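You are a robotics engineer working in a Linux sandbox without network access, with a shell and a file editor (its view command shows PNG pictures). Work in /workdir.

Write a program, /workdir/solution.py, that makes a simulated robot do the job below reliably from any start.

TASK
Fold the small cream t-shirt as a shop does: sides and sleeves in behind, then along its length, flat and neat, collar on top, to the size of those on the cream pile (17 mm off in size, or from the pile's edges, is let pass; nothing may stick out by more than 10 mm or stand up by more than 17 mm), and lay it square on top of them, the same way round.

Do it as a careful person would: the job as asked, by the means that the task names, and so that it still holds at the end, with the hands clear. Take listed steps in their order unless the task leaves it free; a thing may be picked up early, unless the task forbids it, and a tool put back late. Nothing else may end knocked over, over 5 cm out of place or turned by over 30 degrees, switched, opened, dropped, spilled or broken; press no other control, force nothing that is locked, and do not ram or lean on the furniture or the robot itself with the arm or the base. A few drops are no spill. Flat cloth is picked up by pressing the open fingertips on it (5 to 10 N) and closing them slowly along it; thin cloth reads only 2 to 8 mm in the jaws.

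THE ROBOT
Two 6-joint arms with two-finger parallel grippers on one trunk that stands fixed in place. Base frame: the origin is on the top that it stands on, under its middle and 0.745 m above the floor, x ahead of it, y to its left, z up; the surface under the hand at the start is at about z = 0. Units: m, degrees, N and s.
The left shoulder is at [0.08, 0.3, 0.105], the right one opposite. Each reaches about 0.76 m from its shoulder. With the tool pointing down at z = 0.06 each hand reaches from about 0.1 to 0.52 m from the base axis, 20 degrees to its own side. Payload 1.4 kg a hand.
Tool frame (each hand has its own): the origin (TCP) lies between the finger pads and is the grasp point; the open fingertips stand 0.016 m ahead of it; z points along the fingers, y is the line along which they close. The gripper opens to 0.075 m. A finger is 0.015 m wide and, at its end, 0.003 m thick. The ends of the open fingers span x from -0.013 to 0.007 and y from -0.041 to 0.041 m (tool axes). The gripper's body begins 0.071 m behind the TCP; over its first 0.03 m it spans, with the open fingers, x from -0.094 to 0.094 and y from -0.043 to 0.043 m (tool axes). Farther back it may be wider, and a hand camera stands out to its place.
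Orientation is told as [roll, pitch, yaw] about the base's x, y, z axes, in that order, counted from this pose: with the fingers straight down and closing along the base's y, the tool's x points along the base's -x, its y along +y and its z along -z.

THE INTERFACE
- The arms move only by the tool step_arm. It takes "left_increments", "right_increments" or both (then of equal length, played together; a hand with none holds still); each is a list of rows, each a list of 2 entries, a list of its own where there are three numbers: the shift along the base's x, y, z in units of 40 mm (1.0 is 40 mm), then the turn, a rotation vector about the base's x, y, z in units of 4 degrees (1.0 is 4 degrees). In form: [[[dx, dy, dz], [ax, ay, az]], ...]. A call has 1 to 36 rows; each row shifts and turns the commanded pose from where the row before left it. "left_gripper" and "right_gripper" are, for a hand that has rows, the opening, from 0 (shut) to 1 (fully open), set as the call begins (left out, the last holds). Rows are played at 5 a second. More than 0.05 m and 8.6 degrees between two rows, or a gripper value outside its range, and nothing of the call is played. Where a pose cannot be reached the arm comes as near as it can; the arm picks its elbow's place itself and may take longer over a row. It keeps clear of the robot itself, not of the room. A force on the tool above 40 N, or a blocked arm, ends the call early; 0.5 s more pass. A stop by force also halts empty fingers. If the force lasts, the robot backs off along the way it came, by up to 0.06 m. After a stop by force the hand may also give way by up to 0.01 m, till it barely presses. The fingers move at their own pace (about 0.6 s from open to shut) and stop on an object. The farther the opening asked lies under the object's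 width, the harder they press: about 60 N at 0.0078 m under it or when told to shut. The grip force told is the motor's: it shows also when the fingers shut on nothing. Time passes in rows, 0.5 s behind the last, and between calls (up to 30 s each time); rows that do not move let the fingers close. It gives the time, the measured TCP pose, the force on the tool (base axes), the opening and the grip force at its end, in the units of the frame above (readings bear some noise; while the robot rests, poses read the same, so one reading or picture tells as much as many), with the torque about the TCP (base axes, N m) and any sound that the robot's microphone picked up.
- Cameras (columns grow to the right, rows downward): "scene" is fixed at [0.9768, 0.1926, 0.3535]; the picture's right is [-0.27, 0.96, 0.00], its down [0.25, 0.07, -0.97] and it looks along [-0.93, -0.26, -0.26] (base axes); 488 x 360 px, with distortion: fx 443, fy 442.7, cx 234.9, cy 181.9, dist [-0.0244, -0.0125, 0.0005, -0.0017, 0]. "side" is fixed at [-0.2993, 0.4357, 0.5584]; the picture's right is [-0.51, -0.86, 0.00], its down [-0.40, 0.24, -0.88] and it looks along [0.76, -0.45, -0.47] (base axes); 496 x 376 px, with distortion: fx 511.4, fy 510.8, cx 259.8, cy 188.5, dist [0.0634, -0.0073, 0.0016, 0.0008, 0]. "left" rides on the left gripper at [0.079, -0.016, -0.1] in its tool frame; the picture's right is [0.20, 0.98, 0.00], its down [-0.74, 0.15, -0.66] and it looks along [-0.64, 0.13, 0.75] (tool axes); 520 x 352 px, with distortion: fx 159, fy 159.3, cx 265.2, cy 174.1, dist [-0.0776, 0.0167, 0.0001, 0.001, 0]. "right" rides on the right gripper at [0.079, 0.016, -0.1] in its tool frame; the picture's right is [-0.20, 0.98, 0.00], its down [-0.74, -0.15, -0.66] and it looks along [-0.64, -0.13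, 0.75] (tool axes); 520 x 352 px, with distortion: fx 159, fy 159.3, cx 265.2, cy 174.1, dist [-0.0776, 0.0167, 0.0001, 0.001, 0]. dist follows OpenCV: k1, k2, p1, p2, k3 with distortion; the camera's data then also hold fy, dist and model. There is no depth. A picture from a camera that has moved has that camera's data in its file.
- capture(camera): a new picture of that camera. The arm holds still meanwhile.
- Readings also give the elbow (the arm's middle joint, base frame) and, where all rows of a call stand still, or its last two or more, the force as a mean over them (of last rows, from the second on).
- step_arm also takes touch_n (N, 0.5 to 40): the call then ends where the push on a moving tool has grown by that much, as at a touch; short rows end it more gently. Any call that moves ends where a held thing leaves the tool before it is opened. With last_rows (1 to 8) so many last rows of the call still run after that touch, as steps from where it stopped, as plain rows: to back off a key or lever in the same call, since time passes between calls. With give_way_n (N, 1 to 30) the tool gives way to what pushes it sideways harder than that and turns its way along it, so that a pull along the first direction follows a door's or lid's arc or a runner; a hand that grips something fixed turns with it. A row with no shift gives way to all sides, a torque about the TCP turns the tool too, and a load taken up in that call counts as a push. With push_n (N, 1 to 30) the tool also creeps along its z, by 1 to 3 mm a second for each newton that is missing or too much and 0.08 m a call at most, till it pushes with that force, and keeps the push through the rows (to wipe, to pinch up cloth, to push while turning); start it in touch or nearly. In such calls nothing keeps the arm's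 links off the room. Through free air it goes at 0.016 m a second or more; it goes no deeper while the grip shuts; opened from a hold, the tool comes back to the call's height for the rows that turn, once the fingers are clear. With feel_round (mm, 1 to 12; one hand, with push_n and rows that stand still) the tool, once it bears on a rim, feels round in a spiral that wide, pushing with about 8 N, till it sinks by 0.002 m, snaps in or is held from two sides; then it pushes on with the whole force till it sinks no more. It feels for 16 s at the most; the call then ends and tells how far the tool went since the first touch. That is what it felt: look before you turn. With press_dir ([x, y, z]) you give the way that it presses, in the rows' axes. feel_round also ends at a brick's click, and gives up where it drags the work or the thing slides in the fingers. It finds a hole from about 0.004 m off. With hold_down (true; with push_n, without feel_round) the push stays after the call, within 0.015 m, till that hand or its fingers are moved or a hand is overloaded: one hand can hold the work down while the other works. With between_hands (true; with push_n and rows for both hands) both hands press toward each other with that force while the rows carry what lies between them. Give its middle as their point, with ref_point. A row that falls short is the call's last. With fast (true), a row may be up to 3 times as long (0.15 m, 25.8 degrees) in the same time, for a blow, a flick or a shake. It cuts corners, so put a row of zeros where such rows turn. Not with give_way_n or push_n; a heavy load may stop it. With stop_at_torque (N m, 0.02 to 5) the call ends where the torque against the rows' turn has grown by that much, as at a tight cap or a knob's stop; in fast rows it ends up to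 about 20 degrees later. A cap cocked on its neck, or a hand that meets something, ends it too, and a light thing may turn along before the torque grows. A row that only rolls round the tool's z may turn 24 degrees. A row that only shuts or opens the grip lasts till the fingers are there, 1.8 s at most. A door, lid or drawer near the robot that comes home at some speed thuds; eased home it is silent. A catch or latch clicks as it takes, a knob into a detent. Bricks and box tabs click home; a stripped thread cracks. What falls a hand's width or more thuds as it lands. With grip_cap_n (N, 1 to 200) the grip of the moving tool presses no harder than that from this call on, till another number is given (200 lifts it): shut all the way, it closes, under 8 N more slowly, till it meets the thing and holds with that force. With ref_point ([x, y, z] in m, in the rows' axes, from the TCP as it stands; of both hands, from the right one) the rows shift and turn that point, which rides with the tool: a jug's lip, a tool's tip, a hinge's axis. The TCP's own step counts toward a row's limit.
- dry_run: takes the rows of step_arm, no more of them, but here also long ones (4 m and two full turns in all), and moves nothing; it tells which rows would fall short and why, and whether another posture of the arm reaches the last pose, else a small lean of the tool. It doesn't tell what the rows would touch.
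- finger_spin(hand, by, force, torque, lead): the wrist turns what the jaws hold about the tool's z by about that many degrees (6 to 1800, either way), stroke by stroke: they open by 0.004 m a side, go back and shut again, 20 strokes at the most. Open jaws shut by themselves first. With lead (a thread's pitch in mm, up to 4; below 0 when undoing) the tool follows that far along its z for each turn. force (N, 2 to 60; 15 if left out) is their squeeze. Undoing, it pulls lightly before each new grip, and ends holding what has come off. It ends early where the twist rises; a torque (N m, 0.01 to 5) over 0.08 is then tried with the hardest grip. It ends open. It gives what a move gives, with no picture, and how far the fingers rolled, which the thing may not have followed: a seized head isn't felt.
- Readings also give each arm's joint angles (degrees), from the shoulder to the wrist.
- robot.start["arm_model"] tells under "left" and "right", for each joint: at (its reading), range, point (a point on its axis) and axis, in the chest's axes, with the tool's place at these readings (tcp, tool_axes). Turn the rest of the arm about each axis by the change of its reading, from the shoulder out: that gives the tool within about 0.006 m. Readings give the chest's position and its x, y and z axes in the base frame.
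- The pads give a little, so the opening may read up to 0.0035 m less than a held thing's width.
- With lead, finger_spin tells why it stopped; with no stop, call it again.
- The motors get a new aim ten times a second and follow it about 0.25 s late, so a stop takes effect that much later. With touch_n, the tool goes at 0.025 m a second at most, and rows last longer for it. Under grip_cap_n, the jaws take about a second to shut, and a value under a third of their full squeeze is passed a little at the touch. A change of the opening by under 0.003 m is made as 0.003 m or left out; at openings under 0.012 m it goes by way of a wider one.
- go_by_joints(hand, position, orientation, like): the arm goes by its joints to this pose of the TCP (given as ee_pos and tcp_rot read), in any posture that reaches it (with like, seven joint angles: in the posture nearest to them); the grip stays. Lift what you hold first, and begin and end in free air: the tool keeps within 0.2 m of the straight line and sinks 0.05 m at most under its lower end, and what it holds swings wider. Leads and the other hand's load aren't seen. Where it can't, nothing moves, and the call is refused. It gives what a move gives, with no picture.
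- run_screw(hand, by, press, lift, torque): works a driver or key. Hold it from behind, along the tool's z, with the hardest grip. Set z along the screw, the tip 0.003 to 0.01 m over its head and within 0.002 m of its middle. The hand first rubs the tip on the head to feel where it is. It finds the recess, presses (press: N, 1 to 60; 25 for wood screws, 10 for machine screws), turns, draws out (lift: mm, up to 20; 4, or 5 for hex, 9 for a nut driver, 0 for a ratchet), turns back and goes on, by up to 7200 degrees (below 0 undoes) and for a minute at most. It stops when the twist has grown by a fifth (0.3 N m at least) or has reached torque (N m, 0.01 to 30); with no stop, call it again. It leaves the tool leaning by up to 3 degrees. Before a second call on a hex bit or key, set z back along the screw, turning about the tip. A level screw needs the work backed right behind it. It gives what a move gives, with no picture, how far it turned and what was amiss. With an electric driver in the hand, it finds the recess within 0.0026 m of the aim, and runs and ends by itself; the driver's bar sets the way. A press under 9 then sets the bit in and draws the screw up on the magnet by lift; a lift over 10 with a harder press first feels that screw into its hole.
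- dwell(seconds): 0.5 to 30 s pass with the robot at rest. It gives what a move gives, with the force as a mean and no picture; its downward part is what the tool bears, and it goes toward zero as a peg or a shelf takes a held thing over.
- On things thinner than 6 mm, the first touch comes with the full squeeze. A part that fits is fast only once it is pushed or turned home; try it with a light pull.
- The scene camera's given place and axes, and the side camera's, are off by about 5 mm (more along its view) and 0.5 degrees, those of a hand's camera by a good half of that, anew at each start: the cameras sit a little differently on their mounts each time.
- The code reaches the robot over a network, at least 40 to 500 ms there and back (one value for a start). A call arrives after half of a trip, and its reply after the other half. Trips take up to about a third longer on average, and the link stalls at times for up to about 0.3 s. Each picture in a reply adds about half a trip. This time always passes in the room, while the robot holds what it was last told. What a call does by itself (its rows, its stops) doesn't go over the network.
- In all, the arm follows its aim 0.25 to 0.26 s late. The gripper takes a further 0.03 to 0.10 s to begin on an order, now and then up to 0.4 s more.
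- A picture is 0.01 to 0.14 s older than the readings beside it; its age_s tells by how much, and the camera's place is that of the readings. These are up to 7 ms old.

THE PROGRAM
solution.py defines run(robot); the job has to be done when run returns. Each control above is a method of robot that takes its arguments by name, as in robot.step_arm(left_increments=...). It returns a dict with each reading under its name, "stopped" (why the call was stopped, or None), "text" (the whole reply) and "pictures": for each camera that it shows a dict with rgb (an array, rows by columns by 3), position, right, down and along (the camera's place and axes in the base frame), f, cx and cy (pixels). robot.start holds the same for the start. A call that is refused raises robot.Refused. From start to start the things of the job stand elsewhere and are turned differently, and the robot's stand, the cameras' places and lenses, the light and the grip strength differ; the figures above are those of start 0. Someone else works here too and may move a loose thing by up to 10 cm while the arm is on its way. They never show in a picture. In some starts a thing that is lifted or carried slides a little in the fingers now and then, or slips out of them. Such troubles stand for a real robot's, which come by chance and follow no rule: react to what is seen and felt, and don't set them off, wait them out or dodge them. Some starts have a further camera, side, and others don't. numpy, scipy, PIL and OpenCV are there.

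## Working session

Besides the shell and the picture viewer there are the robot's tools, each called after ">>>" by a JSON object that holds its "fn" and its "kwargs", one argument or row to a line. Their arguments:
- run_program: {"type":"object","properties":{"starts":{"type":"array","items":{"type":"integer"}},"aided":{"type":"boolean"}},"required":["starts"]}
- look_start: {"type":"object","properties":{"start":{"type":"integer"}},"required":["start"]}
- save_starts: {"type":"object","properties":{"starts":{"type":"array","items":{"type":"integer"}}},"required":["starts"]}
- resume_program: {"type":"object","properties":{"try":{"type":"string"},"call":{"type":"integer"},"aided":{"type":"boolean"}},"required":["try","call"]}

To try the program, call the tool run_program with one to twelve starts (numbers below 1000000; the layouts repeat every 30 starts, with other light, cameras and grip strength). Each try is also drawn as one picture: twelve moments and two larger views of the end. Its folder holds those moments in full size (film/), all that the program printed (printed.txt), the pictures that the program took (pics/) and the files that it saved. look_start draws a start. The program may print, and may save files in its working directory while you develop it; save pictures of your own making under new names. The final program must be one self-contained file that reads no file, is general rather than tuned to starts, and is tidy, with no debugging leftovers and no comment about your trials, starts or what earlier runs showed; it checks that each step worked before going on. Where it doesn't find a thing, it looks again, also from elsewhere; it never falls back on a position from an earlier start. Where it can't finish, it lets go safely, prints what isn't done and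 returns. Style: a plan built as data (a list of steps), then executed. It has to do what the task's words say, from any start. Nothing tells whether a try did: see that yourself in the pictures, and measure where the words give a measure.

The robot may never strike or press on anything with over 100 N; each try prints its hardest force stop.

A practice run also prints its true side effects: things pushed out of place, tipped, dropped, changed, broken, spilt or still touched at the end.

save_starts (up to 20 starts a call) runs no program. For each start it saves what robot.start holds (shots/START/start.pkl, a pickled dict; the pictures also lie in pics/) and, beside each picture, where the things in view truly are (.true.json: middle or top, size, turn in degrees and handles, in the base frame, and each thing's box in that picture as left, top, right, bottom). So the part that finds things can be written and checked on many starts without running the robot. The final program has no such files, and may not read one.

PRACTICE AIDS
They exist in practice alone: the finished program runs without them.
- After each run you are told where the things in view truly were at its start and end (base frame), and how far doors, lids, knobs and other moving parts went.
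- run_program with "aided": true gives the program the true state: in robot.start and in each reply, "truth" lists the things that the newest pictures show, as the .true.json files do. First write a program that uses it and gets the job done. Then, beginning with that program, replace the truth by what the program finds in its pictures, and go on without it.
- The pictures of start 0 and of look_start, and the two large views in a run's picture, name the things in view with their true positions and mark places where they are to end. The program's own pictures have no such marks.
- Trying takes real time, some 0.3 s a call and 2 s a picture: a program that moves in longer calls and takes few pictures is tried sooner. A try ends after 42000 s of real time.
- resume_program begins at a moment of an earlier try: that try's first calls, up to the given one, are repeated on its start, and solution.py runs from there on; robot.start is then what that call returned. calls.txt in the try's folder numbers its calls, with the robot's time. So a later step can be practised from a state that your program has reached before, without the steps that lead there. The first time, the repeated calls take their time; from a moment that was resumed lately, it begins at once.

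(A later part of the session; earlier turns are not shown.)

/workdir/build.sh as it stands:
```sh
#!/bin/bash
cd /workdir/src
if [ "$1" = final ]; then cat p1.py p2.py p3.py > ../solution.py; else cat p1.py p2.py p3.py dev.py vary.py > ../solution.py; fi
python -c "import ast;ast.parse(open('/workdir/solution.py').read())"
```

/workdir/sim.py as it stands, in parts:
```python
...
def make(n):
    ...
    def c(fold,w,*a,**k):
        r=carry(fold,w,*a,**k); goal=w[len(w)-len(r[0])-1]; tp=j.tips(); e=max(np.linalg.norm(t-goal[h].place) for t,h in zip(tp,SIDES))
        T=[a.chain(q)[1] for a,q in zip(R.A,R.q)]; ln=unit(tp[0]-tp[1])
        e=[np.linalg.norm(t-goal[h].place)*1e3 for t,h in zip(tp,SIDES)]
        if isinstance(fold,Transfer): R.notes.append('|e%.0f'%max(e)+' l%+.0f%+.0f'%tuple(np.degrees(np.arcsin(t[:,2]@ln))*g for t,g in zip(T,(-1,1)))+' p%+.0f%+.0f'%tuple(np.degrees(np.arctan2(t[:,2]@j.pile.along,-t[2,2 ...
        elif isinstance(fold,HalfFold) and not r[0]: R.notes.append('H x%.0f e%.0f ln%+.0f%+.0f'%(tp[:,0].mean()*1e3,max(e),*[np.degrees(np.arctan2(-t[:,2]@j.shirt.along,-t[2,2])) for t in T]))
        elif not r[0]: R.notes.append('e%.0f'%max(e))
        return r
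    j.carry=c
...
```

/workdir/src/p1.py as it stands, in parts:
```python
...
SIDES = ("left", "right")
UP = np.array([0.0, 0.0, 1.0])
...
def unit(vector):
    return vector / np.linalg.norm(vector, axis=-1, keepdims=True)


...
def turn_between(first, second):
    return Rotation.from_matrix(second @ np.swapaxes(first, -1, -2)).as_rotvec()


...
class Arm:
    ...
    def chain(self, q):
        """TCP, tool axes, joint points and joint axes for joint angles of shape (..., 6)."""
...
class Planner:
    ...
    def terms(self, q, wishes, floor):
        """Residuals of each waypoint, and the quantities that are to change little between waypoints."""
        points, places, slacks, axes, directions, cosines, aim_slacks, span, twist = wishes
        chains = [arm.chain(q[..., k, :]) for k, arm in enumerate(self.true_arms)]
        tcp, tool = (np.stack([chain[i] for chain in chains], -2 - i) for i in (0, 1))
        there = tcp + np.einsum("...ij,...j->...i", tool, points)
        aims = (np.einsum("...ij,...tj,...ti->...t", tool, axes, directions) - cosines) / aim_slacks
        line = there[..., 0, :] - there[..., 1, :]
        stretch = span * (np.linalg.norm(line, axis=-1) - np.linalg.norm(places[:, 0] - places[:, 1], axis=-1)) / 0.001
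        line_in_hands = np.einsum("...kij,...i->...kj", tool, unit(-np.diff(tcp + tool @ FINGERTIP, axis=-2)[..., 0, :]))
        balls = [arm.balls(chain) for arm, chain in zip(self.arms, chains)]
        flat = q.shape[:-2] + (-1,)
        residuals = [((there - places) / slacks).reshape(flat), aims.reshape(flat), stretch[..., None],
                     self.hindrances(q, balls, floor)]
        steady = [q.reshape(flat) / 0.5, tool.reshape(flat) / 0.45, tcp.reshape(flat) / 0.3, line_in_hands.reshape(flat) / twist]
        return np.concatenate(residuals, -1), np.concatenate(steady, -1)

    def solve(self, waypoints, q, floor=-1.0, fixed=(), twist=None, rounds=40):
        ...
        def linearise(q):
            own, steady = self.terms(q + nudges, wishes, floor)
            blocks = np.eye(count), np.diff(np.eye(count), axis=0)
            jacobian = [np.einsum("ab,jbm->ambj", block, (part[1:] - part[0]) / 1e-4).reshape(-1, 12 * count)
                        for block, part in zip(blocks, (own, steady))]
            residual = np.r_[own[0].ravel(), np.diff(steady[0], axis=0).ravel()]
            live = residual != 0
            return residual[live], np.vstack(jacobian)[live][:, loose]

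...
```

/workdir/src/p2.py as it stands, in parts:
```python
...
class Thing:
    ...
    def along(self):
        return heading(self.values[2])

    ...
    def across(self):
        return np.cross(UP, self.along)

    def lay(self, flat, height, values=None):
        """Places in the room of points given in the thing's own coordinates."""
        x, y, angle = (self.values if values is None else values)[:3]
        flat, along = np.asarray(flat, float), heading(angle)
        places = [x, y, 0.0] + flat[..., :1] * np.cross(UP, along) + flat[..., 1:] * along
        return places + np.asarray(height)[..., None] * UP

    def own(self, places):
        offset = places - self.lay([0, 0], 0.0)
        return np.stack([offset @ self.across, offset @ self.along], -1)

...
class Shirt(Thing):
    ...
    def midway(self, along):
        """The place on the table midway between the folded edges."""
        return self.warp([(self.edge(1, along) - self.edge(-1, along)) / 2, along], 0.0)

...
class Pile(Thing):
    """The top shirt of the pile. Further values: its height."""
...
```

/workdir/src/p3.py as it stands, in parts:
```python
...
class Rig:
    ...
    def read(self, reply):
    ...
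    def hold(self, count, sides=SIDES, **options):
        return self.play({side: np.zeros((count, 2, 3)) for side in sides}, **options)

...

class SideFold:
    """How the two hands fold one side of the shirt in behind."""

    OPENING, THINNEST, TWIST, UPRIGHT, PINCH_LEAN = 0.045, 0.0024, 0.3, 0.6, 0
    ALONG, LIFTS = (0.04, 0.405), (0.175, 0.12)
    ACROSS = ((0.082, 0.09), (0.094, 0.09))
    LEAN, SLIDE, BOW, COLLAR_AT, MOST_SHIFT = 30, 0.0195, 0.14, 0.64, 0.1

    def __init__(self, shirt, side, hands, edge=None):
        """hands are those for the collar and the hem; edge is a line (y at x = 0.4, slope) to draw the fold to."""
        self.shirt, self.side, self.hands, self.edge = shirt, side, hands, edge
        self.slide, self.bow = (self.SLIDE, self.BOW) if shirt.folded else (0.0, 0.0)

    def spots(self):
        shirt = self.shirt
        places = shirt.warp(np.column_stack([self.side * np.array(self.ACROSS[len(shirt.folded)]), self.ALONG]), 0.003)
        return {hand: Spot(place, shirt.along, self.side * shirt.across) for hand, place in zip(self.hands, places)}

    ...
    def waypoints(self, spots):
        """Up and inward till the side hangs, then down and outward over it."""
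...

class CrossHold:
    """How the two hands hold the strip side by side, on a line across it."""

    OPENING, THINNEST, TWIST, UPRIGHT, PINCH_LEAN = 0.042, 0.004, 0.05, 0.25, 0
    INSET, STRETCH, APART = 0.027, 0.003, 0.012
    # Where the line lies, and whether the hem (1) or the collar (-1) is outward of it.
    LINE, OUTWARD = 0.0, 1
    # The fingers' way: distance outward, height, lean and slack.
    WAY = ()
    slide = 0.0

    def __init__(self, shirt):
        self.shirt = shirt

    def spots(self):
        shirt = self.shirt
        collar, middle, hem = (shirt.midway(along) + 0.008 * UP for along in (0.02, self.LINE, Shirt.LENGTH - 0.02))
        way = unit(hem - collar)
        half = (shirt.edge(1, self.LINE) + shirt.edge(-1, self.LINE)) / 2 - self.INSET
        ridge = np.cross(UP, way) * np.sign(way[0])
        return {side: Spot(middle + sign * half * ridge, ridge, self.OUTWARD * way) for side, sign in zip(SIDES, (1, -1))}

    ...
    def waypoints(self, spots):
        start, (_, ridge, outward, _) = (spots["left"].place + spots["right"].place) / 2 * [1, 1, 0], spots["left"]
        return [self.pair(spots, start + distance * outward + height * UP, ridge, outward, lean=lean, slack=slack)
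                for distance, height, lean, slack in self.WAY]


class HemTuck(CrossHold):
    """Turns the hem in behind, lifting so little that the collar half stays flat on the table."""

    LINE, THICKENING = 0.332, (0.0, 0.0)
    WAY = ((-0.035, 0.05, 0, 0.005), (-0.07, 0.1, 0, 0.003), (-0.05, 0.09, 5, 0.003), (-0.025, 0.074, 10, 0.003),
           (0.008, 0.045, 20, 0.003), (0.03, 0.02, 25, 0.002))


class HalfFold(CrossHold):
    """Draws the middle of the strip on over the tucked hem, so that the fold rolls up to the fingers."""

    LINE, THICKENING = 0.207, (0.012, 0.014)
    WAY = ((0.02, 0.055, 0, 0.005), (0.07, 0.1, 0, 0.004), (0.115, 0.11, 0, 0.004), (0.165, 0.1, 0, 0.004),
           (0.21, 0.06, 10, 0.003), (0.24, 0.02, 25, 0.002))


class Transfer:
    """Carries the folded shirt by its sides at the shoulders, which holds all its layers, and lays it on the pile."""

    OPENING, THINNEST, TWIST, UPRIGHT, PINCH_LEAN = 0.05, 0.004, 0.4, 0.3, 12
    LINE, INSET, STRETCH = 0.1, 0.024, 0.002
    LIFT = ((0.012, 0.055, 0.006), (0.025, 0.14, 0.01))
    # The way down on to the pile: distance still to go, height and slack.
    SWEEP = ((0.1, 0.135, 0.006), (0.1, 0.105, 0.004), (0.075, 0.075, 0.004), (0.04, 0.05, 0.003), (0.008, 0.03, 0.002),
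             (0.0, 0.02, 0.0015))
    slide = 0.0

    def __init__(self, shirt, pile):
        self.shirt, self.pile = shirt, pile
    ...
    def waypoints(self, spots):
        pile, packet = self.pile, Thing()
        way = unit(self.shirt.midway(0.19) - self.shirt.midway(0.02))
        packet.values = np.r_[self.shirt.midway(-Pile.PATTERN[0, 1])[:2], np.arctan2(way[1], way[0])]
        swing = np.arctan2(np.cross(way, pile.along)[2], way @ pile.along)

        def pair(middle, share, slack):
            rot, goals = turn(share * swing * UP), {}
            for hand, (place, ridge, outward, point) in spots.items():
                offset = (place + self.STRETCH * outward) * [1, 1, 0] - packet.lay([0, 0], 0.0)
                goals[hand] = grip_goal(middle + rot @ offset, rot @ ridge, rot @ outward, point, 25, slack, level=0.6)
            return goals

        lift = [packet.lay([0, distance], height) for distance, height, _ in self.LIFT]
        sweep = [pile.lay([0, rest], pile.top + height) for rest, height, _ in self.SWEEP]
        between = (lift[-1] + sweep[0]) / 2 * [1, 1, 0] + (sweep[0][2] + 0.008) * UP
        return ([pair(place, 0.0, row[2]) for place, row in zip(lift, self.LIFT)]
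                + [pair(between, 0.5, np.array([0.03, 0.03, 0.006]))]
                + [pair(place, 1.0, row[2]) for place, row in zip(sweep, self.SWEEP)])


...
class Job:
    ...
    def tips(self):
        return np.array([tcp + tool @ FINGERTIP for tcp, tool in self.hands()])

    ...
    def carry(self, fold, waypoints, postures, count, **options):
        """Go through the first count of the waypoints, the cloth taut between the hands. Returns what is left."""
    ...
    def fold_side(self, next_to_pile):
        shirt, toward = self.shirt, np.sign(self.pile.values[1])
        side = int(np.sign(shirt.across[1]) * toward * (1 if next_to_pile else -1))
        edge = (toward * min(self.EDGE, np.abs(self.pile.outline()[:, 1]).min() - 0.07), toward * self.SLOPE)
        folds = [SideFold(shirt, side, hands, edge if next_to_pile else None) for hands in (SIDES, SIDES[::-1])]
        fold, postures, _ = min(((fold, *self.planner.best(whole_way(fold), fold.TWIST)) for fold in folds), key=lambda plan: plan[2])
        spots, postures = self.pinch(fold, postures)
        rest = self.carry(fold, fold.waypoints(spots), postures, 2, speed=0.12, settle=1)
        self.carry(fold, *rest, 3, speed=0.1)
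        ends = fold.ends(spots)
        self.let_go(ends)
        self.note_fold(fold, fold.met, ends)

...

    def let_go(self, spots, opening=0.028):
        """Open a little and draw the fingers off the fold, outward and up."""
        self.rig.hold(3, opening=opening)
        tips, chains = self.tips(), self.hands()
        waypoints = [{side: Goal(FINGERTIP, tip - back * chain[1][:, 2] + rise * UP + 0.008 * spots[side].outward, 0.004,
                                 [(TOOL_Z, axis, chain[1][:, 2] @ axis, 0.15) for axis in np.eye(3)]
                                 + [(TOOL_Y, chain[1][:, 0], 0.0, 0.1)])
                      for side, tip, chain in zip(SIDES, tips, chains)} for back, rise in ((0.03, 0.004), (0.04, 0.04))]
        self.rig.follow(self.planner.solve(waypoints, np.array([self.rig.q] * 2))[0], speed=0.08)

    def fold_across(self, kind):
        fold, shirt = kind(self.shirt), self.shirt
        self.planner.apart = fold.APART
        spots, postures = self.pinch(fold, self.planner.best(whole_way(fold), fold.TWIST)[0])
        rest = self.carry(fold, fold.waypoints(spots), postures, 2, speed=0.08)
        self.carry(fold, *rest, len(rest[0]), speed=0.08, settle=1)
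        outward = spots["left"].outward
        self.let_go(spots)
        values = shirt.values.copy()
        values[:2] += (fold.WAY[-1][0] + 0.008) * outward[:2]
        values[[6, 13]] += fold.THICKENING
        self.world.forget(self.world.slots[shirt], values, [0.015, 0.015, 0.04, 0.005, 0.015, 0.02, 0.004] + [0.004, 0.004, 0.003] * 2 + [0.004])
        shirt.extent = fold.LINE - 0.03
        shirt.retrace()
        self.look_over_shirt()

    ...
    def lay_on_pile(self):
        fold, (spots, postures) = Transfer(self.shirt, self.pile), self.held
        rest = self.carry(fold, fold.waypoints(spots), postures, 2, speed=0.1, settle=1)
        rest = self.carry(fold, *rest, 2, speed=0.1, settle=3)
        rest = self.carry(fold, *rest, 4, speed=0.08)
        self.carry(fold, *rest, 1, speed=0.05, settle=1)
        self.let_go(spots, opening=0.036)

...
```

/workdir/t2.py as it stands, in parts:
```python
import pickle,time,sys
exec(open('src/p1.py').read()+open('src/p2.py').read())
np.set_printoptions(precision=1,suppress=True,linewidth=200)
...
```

View /workdir/v/a.jpg

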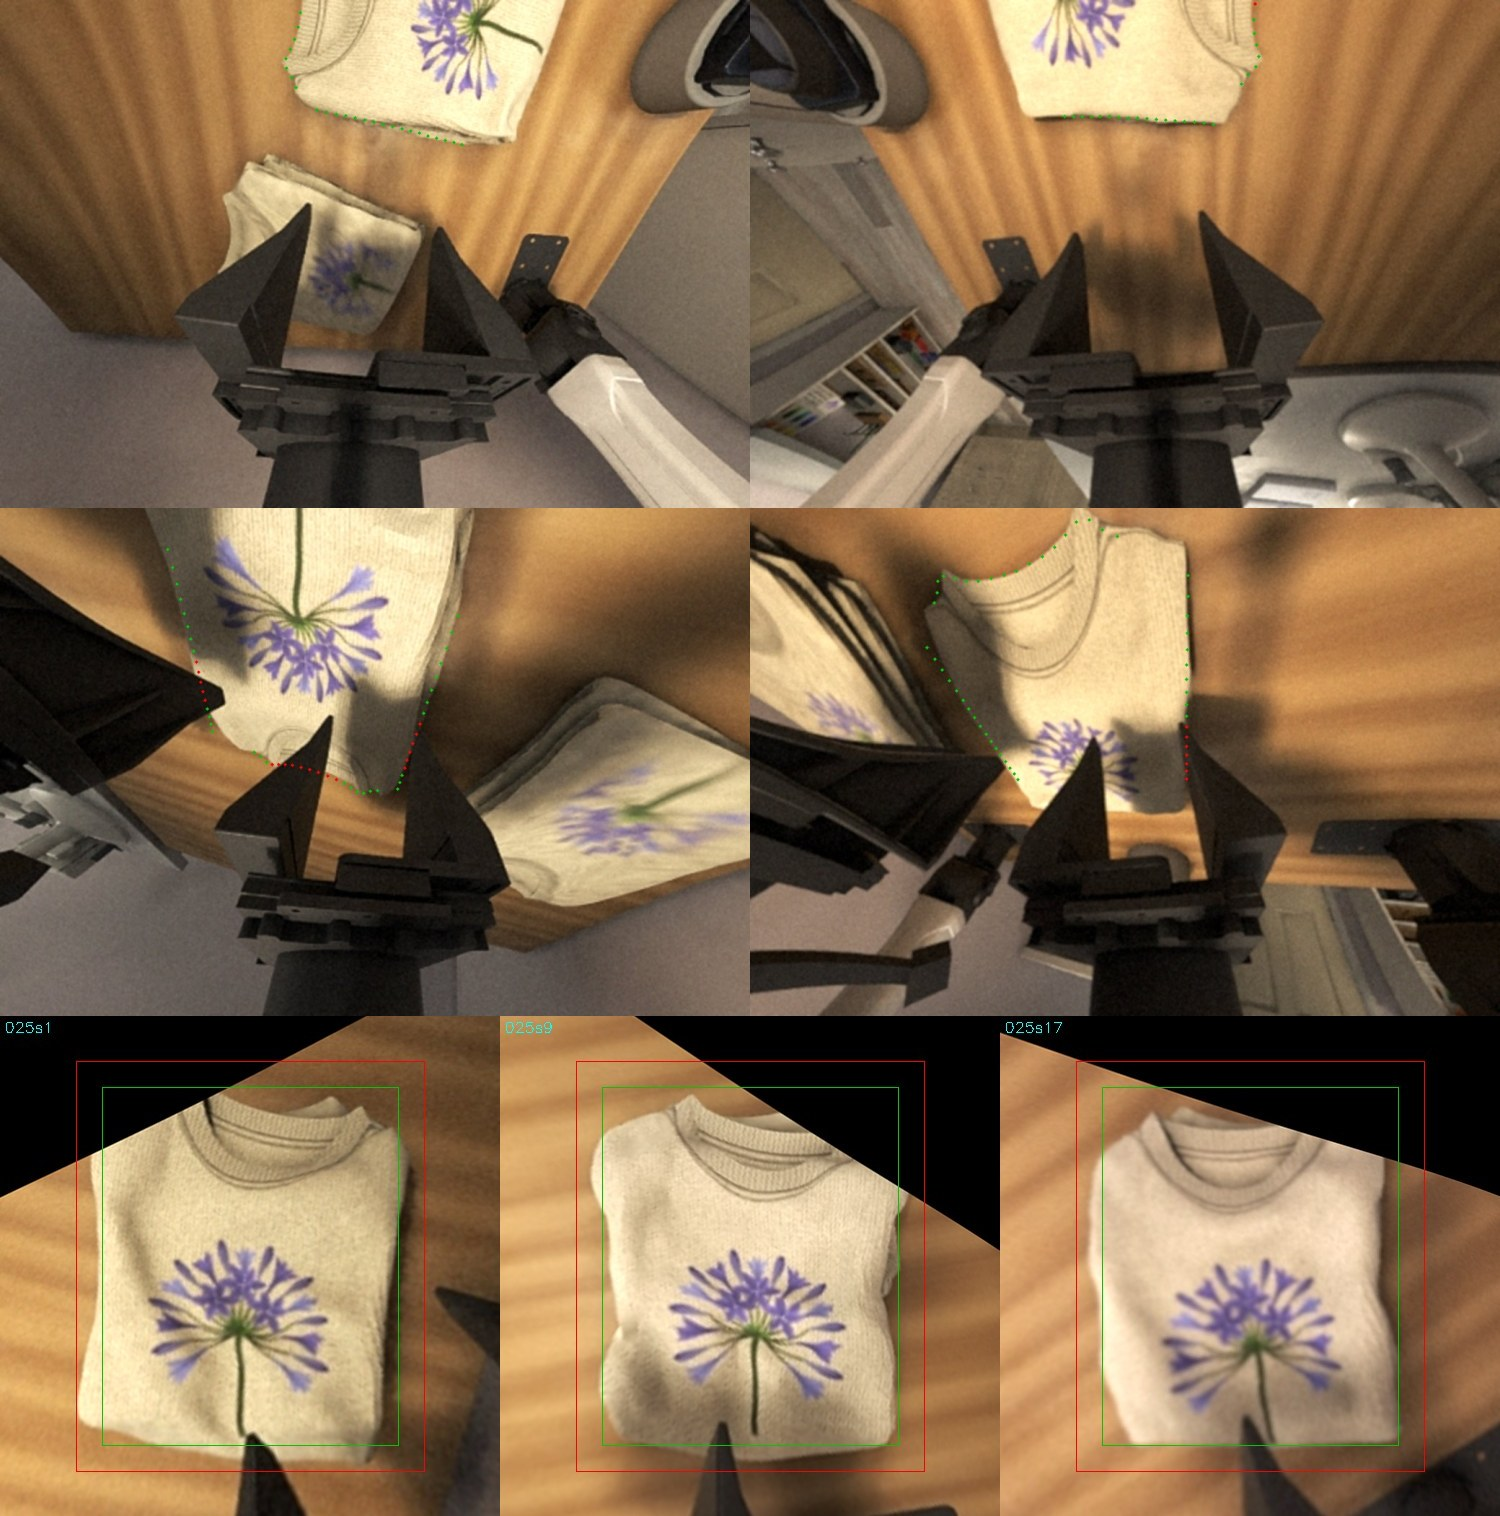

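```bash
cd /workdir && export OMP_NUM_THREADS=1 OPENBLAS_NUM_THREADS=1 && python - <<'EOF'
p=open('src/p1.py').read()
p=p.replace('''        return np.concatenate(residuals, -1), np.concatenate(steady, -1)
''','''        return np.concatenate(residuals, -1), np.concatenate(steady, -1), line_in_hands.reshape(flat) / max(twist, 0.5)
''').replace('''"""Residuals of each waypoint, and the quantities that are to change little between waypoints."""''','''"""Residuals of each waypoint, what is to change little between waypoints, and what over the whole way."""''')
p=p.replace('''            own, steady = self.terms(q + nudges, wishes, floor)
            blocks = np.eye(count), np.diff(np.eye(count), axis=0)
''','''            parts = self.terms(q + nudges, wishes, floor)
            blocks = np.eye(count), np.diff(np.eye(count), axis=0), np.eye(count) - np.eye(count)[0]
''').replace("zip(blocks, (own, steady))]","zip(blocks, parts)]").replace("residual = np.r_[own[0].ravel(), np.diff(steady[0], axis=0).ravel()]","residual = np.concatenate([(block @ part[0]).ravel() for block, part in zip(blocks, parts)])")
open('src/p1.py','w').write(p)
p=open('src/p3.py').read()
p=p.replace('''class SideFold:
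    """How the two hands fold one side of the shirt in behind."""

''','''class Fold:
    """What the two-handed moves have in common."""

    # The gap to which the fingers let go, and their way off the cloth: back along themselves, outward and up.
    RELEASE, RETREAT = 0.028, ((0.03, 0.008, 0.004), (0.04, 0.008, 0.04))
    slide = 0.0


class SideFold(Fold):
    """How the two hands fold one side of the shirt in behind."""

''').replace("class CrossHold:","class CrossHold(Fold):").replace("class Transfer:","class Transfer(Fold):")
p=p.replace("    WAY = ()\n    slide = 0.0\n","    WAY = ()\n")
p=p.replace("ACROSS = ((0.082, 0.09), (0.094, 0.09))","ACROSS = ((0.086, 0.089), (0.091, 0.089))")
p=p.replace("PINCH_LEAN = 0.042, 0.004, 0.05, 0.25, 0","PINCH_LEAN = 0.052, 0.004, 0.05, 0.25, 0")
p=p.replace("LINE, THICKENING = 0.332,","LINE, THICKENING = 0.33,").replace("LINE, THICKENING = 0.207, (0.012, 0.014)","LINE, OPENING, THICKENING = 0.207, 0.046, (0.012, 0.014)")
a=p.index("    LINE, INSET, STRETCH = 0.1,"); b=p.index("    def spots(self):",a)
p=p[:a]+'''    INSET, STRETCH = 0.024, 0.002
    # For the collar leading and trailing: where the line lies, and where the neck goes on the pile.
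    LINES, NECKS = (0.1, 0.115), (-0.111, -0.108)
    LIFT = ((0.0, 0.055, 0.006), (0.0, 0.14, 0.01))
    # The way down on to the pile, away from the robot: distance still to go, height and slack.
    SWEEP = ((0.055, 0.125, 0.006), (0.055, 0.09, 0.004), (0.035, 0.065, 0.004), (0.012, 0.05, 0.003), (-0.002, 0.04, 0.002),
             (0.0, 0.02, 0.0015))
    RELEASE, RETREAT = 0.024, ((0.0, 0.04, 0.002), (0.02, 0.045, 0.05))

    def __init__(self, shirt, pile):
        self.shirt, self.pile = shirt, pile
        self.trailing = int(pile.along[0] > 0)
        self.LINE = self.LINES[self.trailing]

'''+p[b:]
p=p.replace("self.shirt.midway(-Pile.PATTERN[0, 1])","self.shirt.midway(-self.NECKS[self.trailing])")
p=p.replace("pile.lay([0, rest], pile.top + height)","pile.lay([0, -rest if self.trailing else rest], pile.top + height)")
p=p.replace('''    def let_go(self, spots, opening=0.028):''','''    def let_go(self, fold, spots):''').replace("self.rig.hold(3, opening=opening)","self.rig.hold(3, opening=fold.RELEASE)")
p=p.replace("0.008 * spots[side].outward, 0.004","out * spots[side].outward, 0.004").replace("for back, rise in ((0.03, 0.004), (0.04, 0.04))]","for back, out, rise in fold.RETREAT]")
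p=p.replace("self.let_go(ends)","self.let_go(fold, ends)").replace("self.let_go(spots)","self.let_go(fold, spots)")
p=p.replace("self.let_go(spots, opening=0.036)",'''left = self.pile.across * np.sign(self.pile.across[1])
        self.let_go(fold, {side: spots[side]._replace(outward=sign * left) for side, sign in zip(SIDES, (1, -1))})''')
open('src/p3.py','w').write(p)
p=open('sim.py').read()
p=p.replace("""        r=carry(fold,w,*a,**k);""","""        def rel():
            tp=j.tips(); y=unit(tp[0]-tp[1]); x=unit(np.cross(y,UP)); return [np.array([x,y,np.cross(x,y)])@a.chain(q)[1] for a,q in zip(R.A,R.q)]
        if len(w)==9: R.T0=rel()
        r=carry(fold,w,*a,**k);""")
a=p.index("R.notes.append('|e"); b=p.index("\n",a)
p=p[:a]+"""R.notes.append('|e%.0f '%max(e)+' '.join('%+.0f%+.0f%+.0f'%tuple(np.degrees(turn_between(u,v))) for u,v in zip(R.T0,rel())) if len(r[0]) in (0,5) else '')"""+p[b:]
p=p.replace("        elif not r[0]: R.notes.append('e%.0f'%max(e))\n","        elif not r[0] and max(e)>12: R.notes.append('e%.0f'%max(e))\n")
open('sim.py','w').write(p)
EOF
./build.sh; timeout 570 python sim.py v/sim.pkl $(seq 0 29)
```

```text
0 aa15@1 self69@1 lim4@2 H x618 e10 ln-6-29 |e10 -25-25+4 +3+5-0 |e10 -29-20+6 +1+11+1
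1 aa13@2 self29@4 lim4@7 H x169 e10 ln+8+12 |e3 -0-14+4 +20-6-1 |e3 -5-6+2 +15-2-0
2 aa21@2 self47@1 lim4@2 H x576 e10 ln-6-14 |e11 -17-23+5 +2+5+2 |e10 -21-20+5 -3+6+2
3 aa15@1 self19@4 lim4@2 H x159 e10 ln+8+12 |e3 +6-11+1 +18-16-8 |e3 +8-6+0 +18-11-12
4 aa15@1 self28@4 lim4@2 H x159 e10 ln+7+12 |e4 -3-9+1 +18-17-4 |e3 -4-4+0 +18-10-3
5 aa14@1 self26@4 lim4@7 H x160 e10 ln+8+12 |e4 +8-13+5 +20+7+6 |e3 -1-5+1 +14+3+3
6 aa14@1 self21@7 lim4@7 H x164 e10 ln-4+8 |e3 +1-13+1 +13-7-1 |e3 -4-2+0 +12-6-6
7 aa15@2 self29@4 lim4@7 H x155 e10 ln-21+12 |e4 +6-12+4 +24-12-2 |e3 +1-4+1 +20-6-1
8 aa16@2 self17@4 lim4@2 H x157 e10 ln+8+12 |e4 +11-9+3 +26-5+3 |e3 +8-2-0 +19+1+3
9 aa14@1 self27@4 lim4@2 H x159 e10 ln+7+12 |e3 +1-10+2 +15-11-2 |e3 +0-3+0 +14-7-8
10 aa16@2 self18@4 lim4@2 H x159 e10 ln+8+12 |e11 +5-11+1 +24-19-6 |e10 +8-5-0 +24-12-9
11 aa15@2 self36@4 lim4@2 H x157 e10 ln-15+12 |e9 +1-10+1 +23-35-9 |e10 +7-9+1 +28-31-10
12 aa15@2 self63@1 lim4@2 H x595 e10 ln-13-15 |e10 -35-10+1 -9+2-3 |e10 -33-7+1 -6+11+2
13 aa15@1 self18@4 lim4@7 H x157 e10 ln+8+11 |e3 +9-11+2 +18-5+2 |e3 +8-3-0 +14+2+2
14 aa16@2 self26@4 lim4@7 H x159 e10 ln+8+12 |e3 +1-12+3 +15-6-2 |e3 -5-3+1 +12-2-0
15 aa18@2 self58@1 lim4@2 H x573 e10 ln-8-10 |e10 -31-25+5 -7-2-1 |e10 -35-20+6 -10+5+1
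16 aa16@1 self22@4 lim4@7 H x159 e10 ln+8+12 |e3 -0-11+3 +15-5-1 |e3 -5-3+1 +12-3-1
17 aa16@1 self25@7 lim4@2 H x159 e10 ln+8+12 |e5 -2-7-2 +14-27-8 |e3 +1-7+0 +17-22-7
18 aa15@2 self10@4 lim4@7 H x154 e10 ln+11+9 |e4 +12-9+3 +25-14-2 |e3 +11-2+0 +22-7-2
19 aa12@1 self10@4 lim4@7 H x142 e10 ln+10+10 |e3 +7-13+5 +18-3+1 |e3 -1-5+2 +13-2-0
20 aa15@2 self78@1 lim4@2 H x595 e10 ln-1-27 |e11 -17-24+6 +7+12+2 |e10 -20-22+6 +8+15+3
21 aa14@2 self10@4 lim4@7 H x154 e10 ln+11+9 |e4 +6-12+2 +20-20-4 |e3 +8-6+0 +20-12-3
22 aa16@2 self26@4 lim4@2 H x159 e10 ln+8+12 |e3 +4-16+5 +26-8-1 |e3 -3-8+2 +20-4-1
23 aa15@1 self18@4 lim4@7 H x159 e10 ln+7+12 |e3 +10-11+2 +20-10-1 |e3 +10-4-0 +16-4-3
24 aa14@2 self36@4 lim4@2 H x157 e10 ln-13+12 |e3 +11-9+2 +22-5+3 |e3 +11-3+0 +17+2+3
25 aa14@1 self37@5 lim4@2 H x160 e10 ln-5+9 |e4 -0-10+1 +16-15-5 |e3 -2-3+0 +16-8-3
26 aa15@2 self11@4 lim4@7 H x155 e10 ln+9+10 |e4 +8-11+2 +21-15-3 |e3 +9-4+0 +19-8-2
27 aa16@1 self26@4 lim4@7 H x159 e10 ln+8+12 |e4 +1-11+1 +15-15-5 |e3 -2-3+0 +15-8-3
28 aa12@2 self36@4 lim4@7 H x156 e10 ln+13-13 |e8 +1-8+1 +19-40-9 |e10 +5-11+2 +24-38-11
29 aa21@2 self58@1 lim4@2 H x602 e10 ln-11-20 |e11 -17-31+7 +6+12+3 |e10 -21-30+8 +7+15+3
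```

```bash
cd /workdir && sed -i 's/SWEEP = ((0.055, 0.125, 0.006), (0.055, 0.09, 0.004), (0.035, 0.065, 0.004), (0.012, 0.05, 0.003)/SWEEP = ((0.065, 0.13, 0.006), (0.065, 0.095, 0.004), (0.04, 0.068, 0.004), (0.013, 0.05, 0.003)/' src/p3.py && ./build.sh
```

```text
(no output)
```

>>> {"fn": "run_program", "kwargs": {
  "starts": [132,50,30,78,58,36,37,49],
  "aided": true
}}

```text
start 132: the program ran to its end; ended at 257 s after 153 calls; force stops 0; side effects: none; picture: runs/026_start132/film.png
truly, at the start (base frame, m): small cream t-shirt middle [0.319, 0.065, 0.002], its own corners (two of the hem, then the upper outer ends) [[0.552, -0.1, 0.002], [0.549, 0.233, 0.002], [0.202, 0.316, 0.003], [0.206, -0.188, 0.003]], the middle of its top edge [0.116, 0.064, 0.002], 100% lying open; folded cream t-shirt middle [0.375, -0.373, 0.031], turned 98.0 degrees; folded cream t-shirt middle [0.373, -0.37, 0.01], turned 96.0 degrees; paper offcut middle [0.37, 0.53, 0.015], its own corners [[0.427, 0.495, 0.015], [0.432, 0.555, 0.015], [0.313, 0.565, 0.015], [0.308, 0.505, 0.015]], 100% lying open; blank watercolour sheet middle [0.355, 0.68, 0.015], its own corners [[0.445, 0.625, 0.015], [0.439, 0.744, 0.015], [0.265, 0.735, 0.015], [0.271, 0.616, 0.015]], 100% lying open
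truly, at the end (base frame, m): small cream t-shirt middle [0.379, -0.338, 0.061], its own corners (two of the hem, then the upper outer ends) [[0.383, -0.242, 0.002], [0.342, -0.316, 0.068], [0.359, -0.413, 0.051], [0.337, -0.314, 0.074]], the middle of its top edge [0.289, -0.372, 0.043], 22% lying open; folded cream t-shirt middle [0.375, -0.373, 0.031], turned 98.0 degrees; folded cream t-shirt middle [0.373, -0.37, 0.01], turned 96.0 degrees; paper offcut middle [0.37, 0.53, 0.015], its own corners [[0.427, 0.495, 0.015], [0.432, 0.555, 0.015], [0.313, 0.565, 0.015], [0.308, 0.505, 0.015]], 100% lying open

start 50: the program ran to its end; ended at 229 s after 155 calls; force stops 0; side effects: none; picture: runs/026_start50/film.png
truly, at the start (base frame, m): small cream t-shirt middle [0.318, 0.12, 0.002], its own corners (two of the hem, then the upper outer ends) [[0.559, -0.033, 0.002], [0.539, 0.299, 0.002], [0.189, 0.365, 0.003], [0.218, -0.139, 0.003]], the middle of its top edge [0.115, 0.108, 0.002], 100% lying open; folded cream t-shirt middle [0.466, -0.206, 0.031], turned 74.0 degrees; folded cream t-shirt middle [0.471, -0.198, 0.01], turned 71.0 degrees; paper offcut middle [0.42, 0.58, 0.015], its own corners [[0.477, 0.545, 0.015], [0.482, 0.605, 0.015], [0.363, 0.615, 0.015], [0.358, 0.555, 0.015]], 100% lying open; blank watercolour sheet middle [0.405, 0.73, 0.015], its own corners [[0.495, 0.675, 0.015], [0.489, 0.794, 0.015], [0.315, 0.785, 0.015], [0.321, 0.666, 0.015]], 100% lying open
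truly, at the end (base frame, m): small cream t-shirt middle [0.47, -0.193, 0.06], its own corners (two of the hem, then the upper outer ends) [[0.393, -0.262, 0.055], [0.478, -0.127, 0.073], [0.424, -0.24, 0.064], [0.457, -0.147, 0.074]], the middle of its top edge [0.378, -0.167, 0.051], 23% lying open; folded cream t-shirt middle [0.467, -0.206, 0.031], turned 74.0 degrees; folded cream t-shirt middle [0.471, -0.198, 0.01], turned 71.0 degrees

start 30: the program ran to its end; ended at 253 s after 152 calls; force stops 0; side effects: none; picture: runs/026_start30/film.png
truly, at the start (base frame, m): small cream t-shirt middle [0.342, 0.164, 0.002], its own corners (two of the hem, then the upper outer ends) [[0.579, 0.005, 0.002], [0.567, 0.338, 0.002], [0.22, 0.412, 0.003], [0.236, -0.092, 0.003]], the middle of its top edge [0.139, 0.157, 0.002], 100% lying open; folded cream t-shirt middle [0.495, -0.275, 0.031], turned 85.0 degrees; folded cream t-shirt middle [0.497, -0.262, 0.01], turned 82.0 degrees; paper offcut middle [0.42, 0.58, 0.015], its own corners [[0.477, 0.545, 0.015], [0.482, 0.605, 0.015], [0.363, 0.615, 0.015], [0.358, 0.555, 0.015]], 100% lying open; blank watercolour sheet middle [0.405, 0.73, 0.015], its own corners [[0.495, 0.675, 0.015], [0.489, 0.794, 0.015], [0.315, 0.785, 0.015], [0.321, 0.666, 0.015]], 100% lying open
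truly, at the end (base frame, m): small cream t-shirt middle [0.5, -0.277, 0.058], its own corners (two of the hem, then the upper outer ends) [[0.442, -0.316, 0.056], [0.467, -0.219, 0.069], [0.451, -0.325, 0.071], [0.446, -0.236, 0.053]], the middle of its top edge [0.401, -0.27, 0.043], 25% lying open; folded cream t-shirt middle [0.495, -0.274, 0.031], turned 85.0 degrees; folded cream t-shirt middle [0.497, -0.261, 0.01], turned 82.0 degrees

start 78: the program ran to its end; ended at 254 s after 164 calls; force stops 0; side effects: none; picture: runs/026_start78/film.png
truly, at the start (base frame, m): small cream t-shirt middle [0.374, -0.066, 0.002], its own corners (two of the hem, then the upper outer ends) [[0.127, 0.075, 0.002], [0.161, -0.256, 0.002], [0.514, -0.306, 0.003], [0.462, 0.196, 0.003]], the middle of its top edge [0.576, -0.046, 0.002], 100% lying open; folded cream t-shirt middle [0.275, 0.348, 0.031], turned -90.0 degrees; folded cream t-shirt middle [0.274, 0.339, 0.01], turned -92.0 degrees; paper offcut middle [0.23, -0.53, 0.015], its own corners [[0.173, -0.495, 0.015], [0.168, -0.555, 0.015], [0.287, -0.565, 0.015], [0.292, -0.505, 0.015]], 100% lying open; desk fan middle [0.652, -0.545, 0.215], turned -20.0 degrees; desk fan speed dial middle [0.628, -0.611, 0.062], turned to 0.0 degrees (shut 0.0, open 120.0); desk fan vanes middle [0.637, -0.585, 0.28], turned to 0.0 degrees (shut 0.0, open 180.0); blank watercolour sheet middle [0.245, -0.68, 0.015], its own corners [[0.155, -0.625, 0.015], [0.161, -0.744, 0.015], [0.335, -0.735, 0.015], [0.329, -0.616, 0.015]], 100% lying open
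truly, at the end (base frame, m): small cream t-shirt middle [0.289, 0.4, 0.059], its own corners (two of the hem, then the upper outer ends) [[0.312, 0.482, 0.016], [0.325, 0.376, 0.055], [0.331, 0.447, 0.054], [0.344, 0.372, 0.047]], the middle of its top edge [0.347, 0.435, 0.044], 19% lying open; folded cream t-shirt middle [0.275, 0.349, 0.031], turned -90.0 degrees; folded cream t-shirt middle [0.274, 0.339, 0.01], turned -92.0 degrees
truly, parts that move: desk fan speed dial turns from 0 (shut) to 120 (open) degrees: 0 at the start, 0 to 0 on the way, 0 at the end; desk fan vanes turns from 0 (shut) to 180 (open) degrees: 0 at the start, 0 to 0 on the way, 0 at the end

start 58: the program ran to its end; ended at 246 s after 153 calls; force stops 0; side effects: none; picture: runs/026_start58/film.png
truly, at the start (base frame, m): small cream t-shirt middle [0.381, -0.081, 0.002], its own corners (two of the hem, then the upper outer ends) [[0.12, 0.033, 0.002], [0.19, -0.292, 0.002], [0.546, -0.303, 0.003], [0.44, 0.19, 0.003]], the middle of its top edge [0.579, -0.038, 0.002], 100% lying open; folded cream t-shirt middle [0.355, 0.35, 0.031], turned -57.0 degrees; folded cream t-shirt middle [0.357, 0.339, 0.01], turned -59.0 degrees; paper offcut middle [0.23, -0.53, 0.015], its own corners [[0.173, -0.495, 0.015], [0.168, -0.555, 0.015], [0.287, -0.565, 0.015], [0.292, -0.505, 0.015]], 100% lying open; desk fan middle [0.652, -0.545, 0.215], turned -20.0 degrees; desk fan speed dial middle [0.628, -0.611, 0.062], turned to 0.0 degrees (shut 0.0, open 120.0); desk fan vanes middle [0.637, -0.585, 0.28], turned to 0.0 degrees (shut 0.0, open 180.0); blank watercolour sheet middle [0.245, -0.68, 0.015], its own corners [[0.155, -0.625, 0.015], [0.161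, -0.744, 0.015], [0.335, -0.735, 0.015], [0.329, -0.616, 0.015]], 100% lying open
truly, at the end (base frame, m): small cream t-shirt middle [0.34, 0.364, 0.055], its own corners (two of the hem, then the upper outer ends) [[0.393, 0.452, 0.047], [0.416, 0.332, 0.053], [0.358, 0.422, 0.066], [0.401, 0.357, 0.047]], the middle of its top edge [0.429, 0.42, 0.043], 29% lying open; folded cream t-shirt middle [0.355, 0.35, 0.031], turned -56.0 degrees; folded cream t-shirt middle [0.357, 0.339, 0.01], turned -59.0 degrees; paper offcut middle [0.23, -0.53, 0.015], its own corners [[0.173, -0.495, 0.015], [0.168, -0.555, 0.015], [0.287, -0.565, 0.015], [0.292, -0.505, 0.015]], 100% lying open
truly, parts that move: desk fan speed dial turns from 0 (shut) to 120 (open) degrees: 0 at the start, 0 to 0 on the way, 0 at the end; desk fan vanes turns from 0 (shut) to 180 (open) degrees: 0 at the start, 0 to 0 on the way, 0 at the end

start 36: the program ran to its end; ended at 223 s after 156 calls; force stops 0; side effects: none; picture: runs/026_start36/film.png
truly, at the start (base frame, m): small cream t-shirt middle [0.44, -0.145, 0.002], its own corners (two of the hem, then the upper outer ends) [[0.22, 0.036, 0.002], [0.198, -0.296, 0.002], [0.537, -0.405, 0.003], [0.572, 0.099, 0.003]], the middle of its top edge [0.643, -0.159, 0.002], 100% lying open; folded cream t-shirt middle [0.252, 0.23, 0.031], turned -81.0 degrees; folded cream t-shirt middle [0.254, 0.227, 0.01], turned -83.0 degrees; paper offcut middle [0.28, -0.58, 0.015], its own corners [[0.223, -0.545, 0.015], [0.218, -0.605, 0.015], [0.337, -0.615, 0.015], [0.342, -0.555, 0.015]], 100% lying open; desk fan middle [0.702, -0.595, 0.215], turned -20.0 degrees
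truly, at the end (base frame, m): small cream t-shirt middle [0.242, 0.233, 0.057], its own corners (two of the hem, then the upper outer ends) [[0.309, 0.301, 0.046], [0.318, 0.209, 0.043], [0.281, 0.3, 0.06], [0.297, 0.198, 0.05]], the middle of its top edge [0.351, 0.256, 0.043], 28% lying open; folded cream t-shirt middle [0.252, 0.23, 0.031], turned -81.0 degrees; folded cream t-shirt middle [0.254, 0.227, 0.01], turned -83.0 degrees

start 37: the program ran to its end; ended at 215 s after 159 calls; force stops 0; side effects: none; picture: runs/026_start37/film.png
truly, at the start (base frame, m): small cream t-shirt middle [0.381, -0.123, 0.002], its own corners (two of the hem, then the upper outer ends) [[0.127, 0.006, 0.002], [0.177, -0.323, 0.002], [0.532, -0.355, 0.003], [0.456, 0.144, 0.003]], the middle of its top edge [0.582, -0.092, 0.002], 100% lying open; folded cream t-shirt middle [0.358, 0.298, 0.031], turned -99.0 degrees; folded cream t-shirt middle [0.355, 0.284, 0.01], turned -101.0 degrees; desk fan middle [0.602, -0.595, 0.215], turned -20.0 degrees; desk fan speed dial middle [0.578, -0.661, 0.062], turned to 0.0 degrees (shut 0.0, open 120.0); desk fan vanes middle [0.587, -0.635, 0.28], turned to 0.0 degrees (shut 0.0, open 180.0)
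truly, at the end (base frame, m): small cream t-shirt middle [0.337, 0.327, 0.058], its own corners (two of the hem, then the upper outer ends) [[0.423, 0.389, 0.019], [0.366, 0.301, 0.044], [0.324, 0.281, 0.047], [0.332, 0.303, 0.047]], the middle of its top edge [0.452, 0.312, 0.043], 28% lying open; folded cream t-shirt middle [0.358, 0.298, 0.031], turned -99.0 degrees; folded cream t-shirt middle [0.355, 0.284, 0.01], turned -101.0 degrees
truly, parts that move: desk fan speed dial turns from 0 (shut) to 120 (open) degrees: 0 at the start, 0 to 0 on the way, 0 at the end; desk fan vanes turns from 0 (shut) to 180 (open) degrees: 0 at the start, 0 to 0 on the way, 0 at the end

start 49: the program ran to its end; ended at 252 s after 159 calls; force stops 0; side effects: none; picture: runs/026_start49/film.png
truly, at the start (base frame, m): small cream t-shirt middle [0.364, -0.127, 0.002], its own corners (two of the hem, then the upper outer ends) [[0.104, -0.01, 0.002], [0.17, -0.336, 0.002], [0.526, -0.351, 0.003], [0.426, 0.143, 0.003]], the middle of its top edge [0.563, -0.086, 0.002], 100% lying open; folded cream t-shirt middle [0.267, 0.276, 0.031], turned -103.0 degrees; folded cream t-shirt middle [0.263, 0.266, 0.01], turned -105.0 degrees; paper offcut middle [0.28, -0.58, 0.015], its own corners [[0.223, -0.545, 0.015], [0.218, -0.605, 0.015], [0.337, -0.615, 0.015], [0.342, -0.555, 0.015]], 100% lying open; desk fan middle [0.702, -0.595, 0.215], turned -20.0 degrees
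truly, at the end (base frame, m): small cream t-shirt middle [0.256, 0.282, 0.059], its own corners (two of the hem, then the upper outer ends) [[0.323, 0.312, 0.046], [0.287, 0.237, 0.045], [0.33, 0.292, 0.058], [0.292, 0.22, 0.046]], the middle of its top edge [0.371, 0.253, 0.043], 27% lying open; folded cream t-shirt middle [0.267, 0.276, 0.031], turned -103.0 degrees; folded cream t-shirt middle [0.263, 0.265, 0.01], turned -105.0 degrees
```

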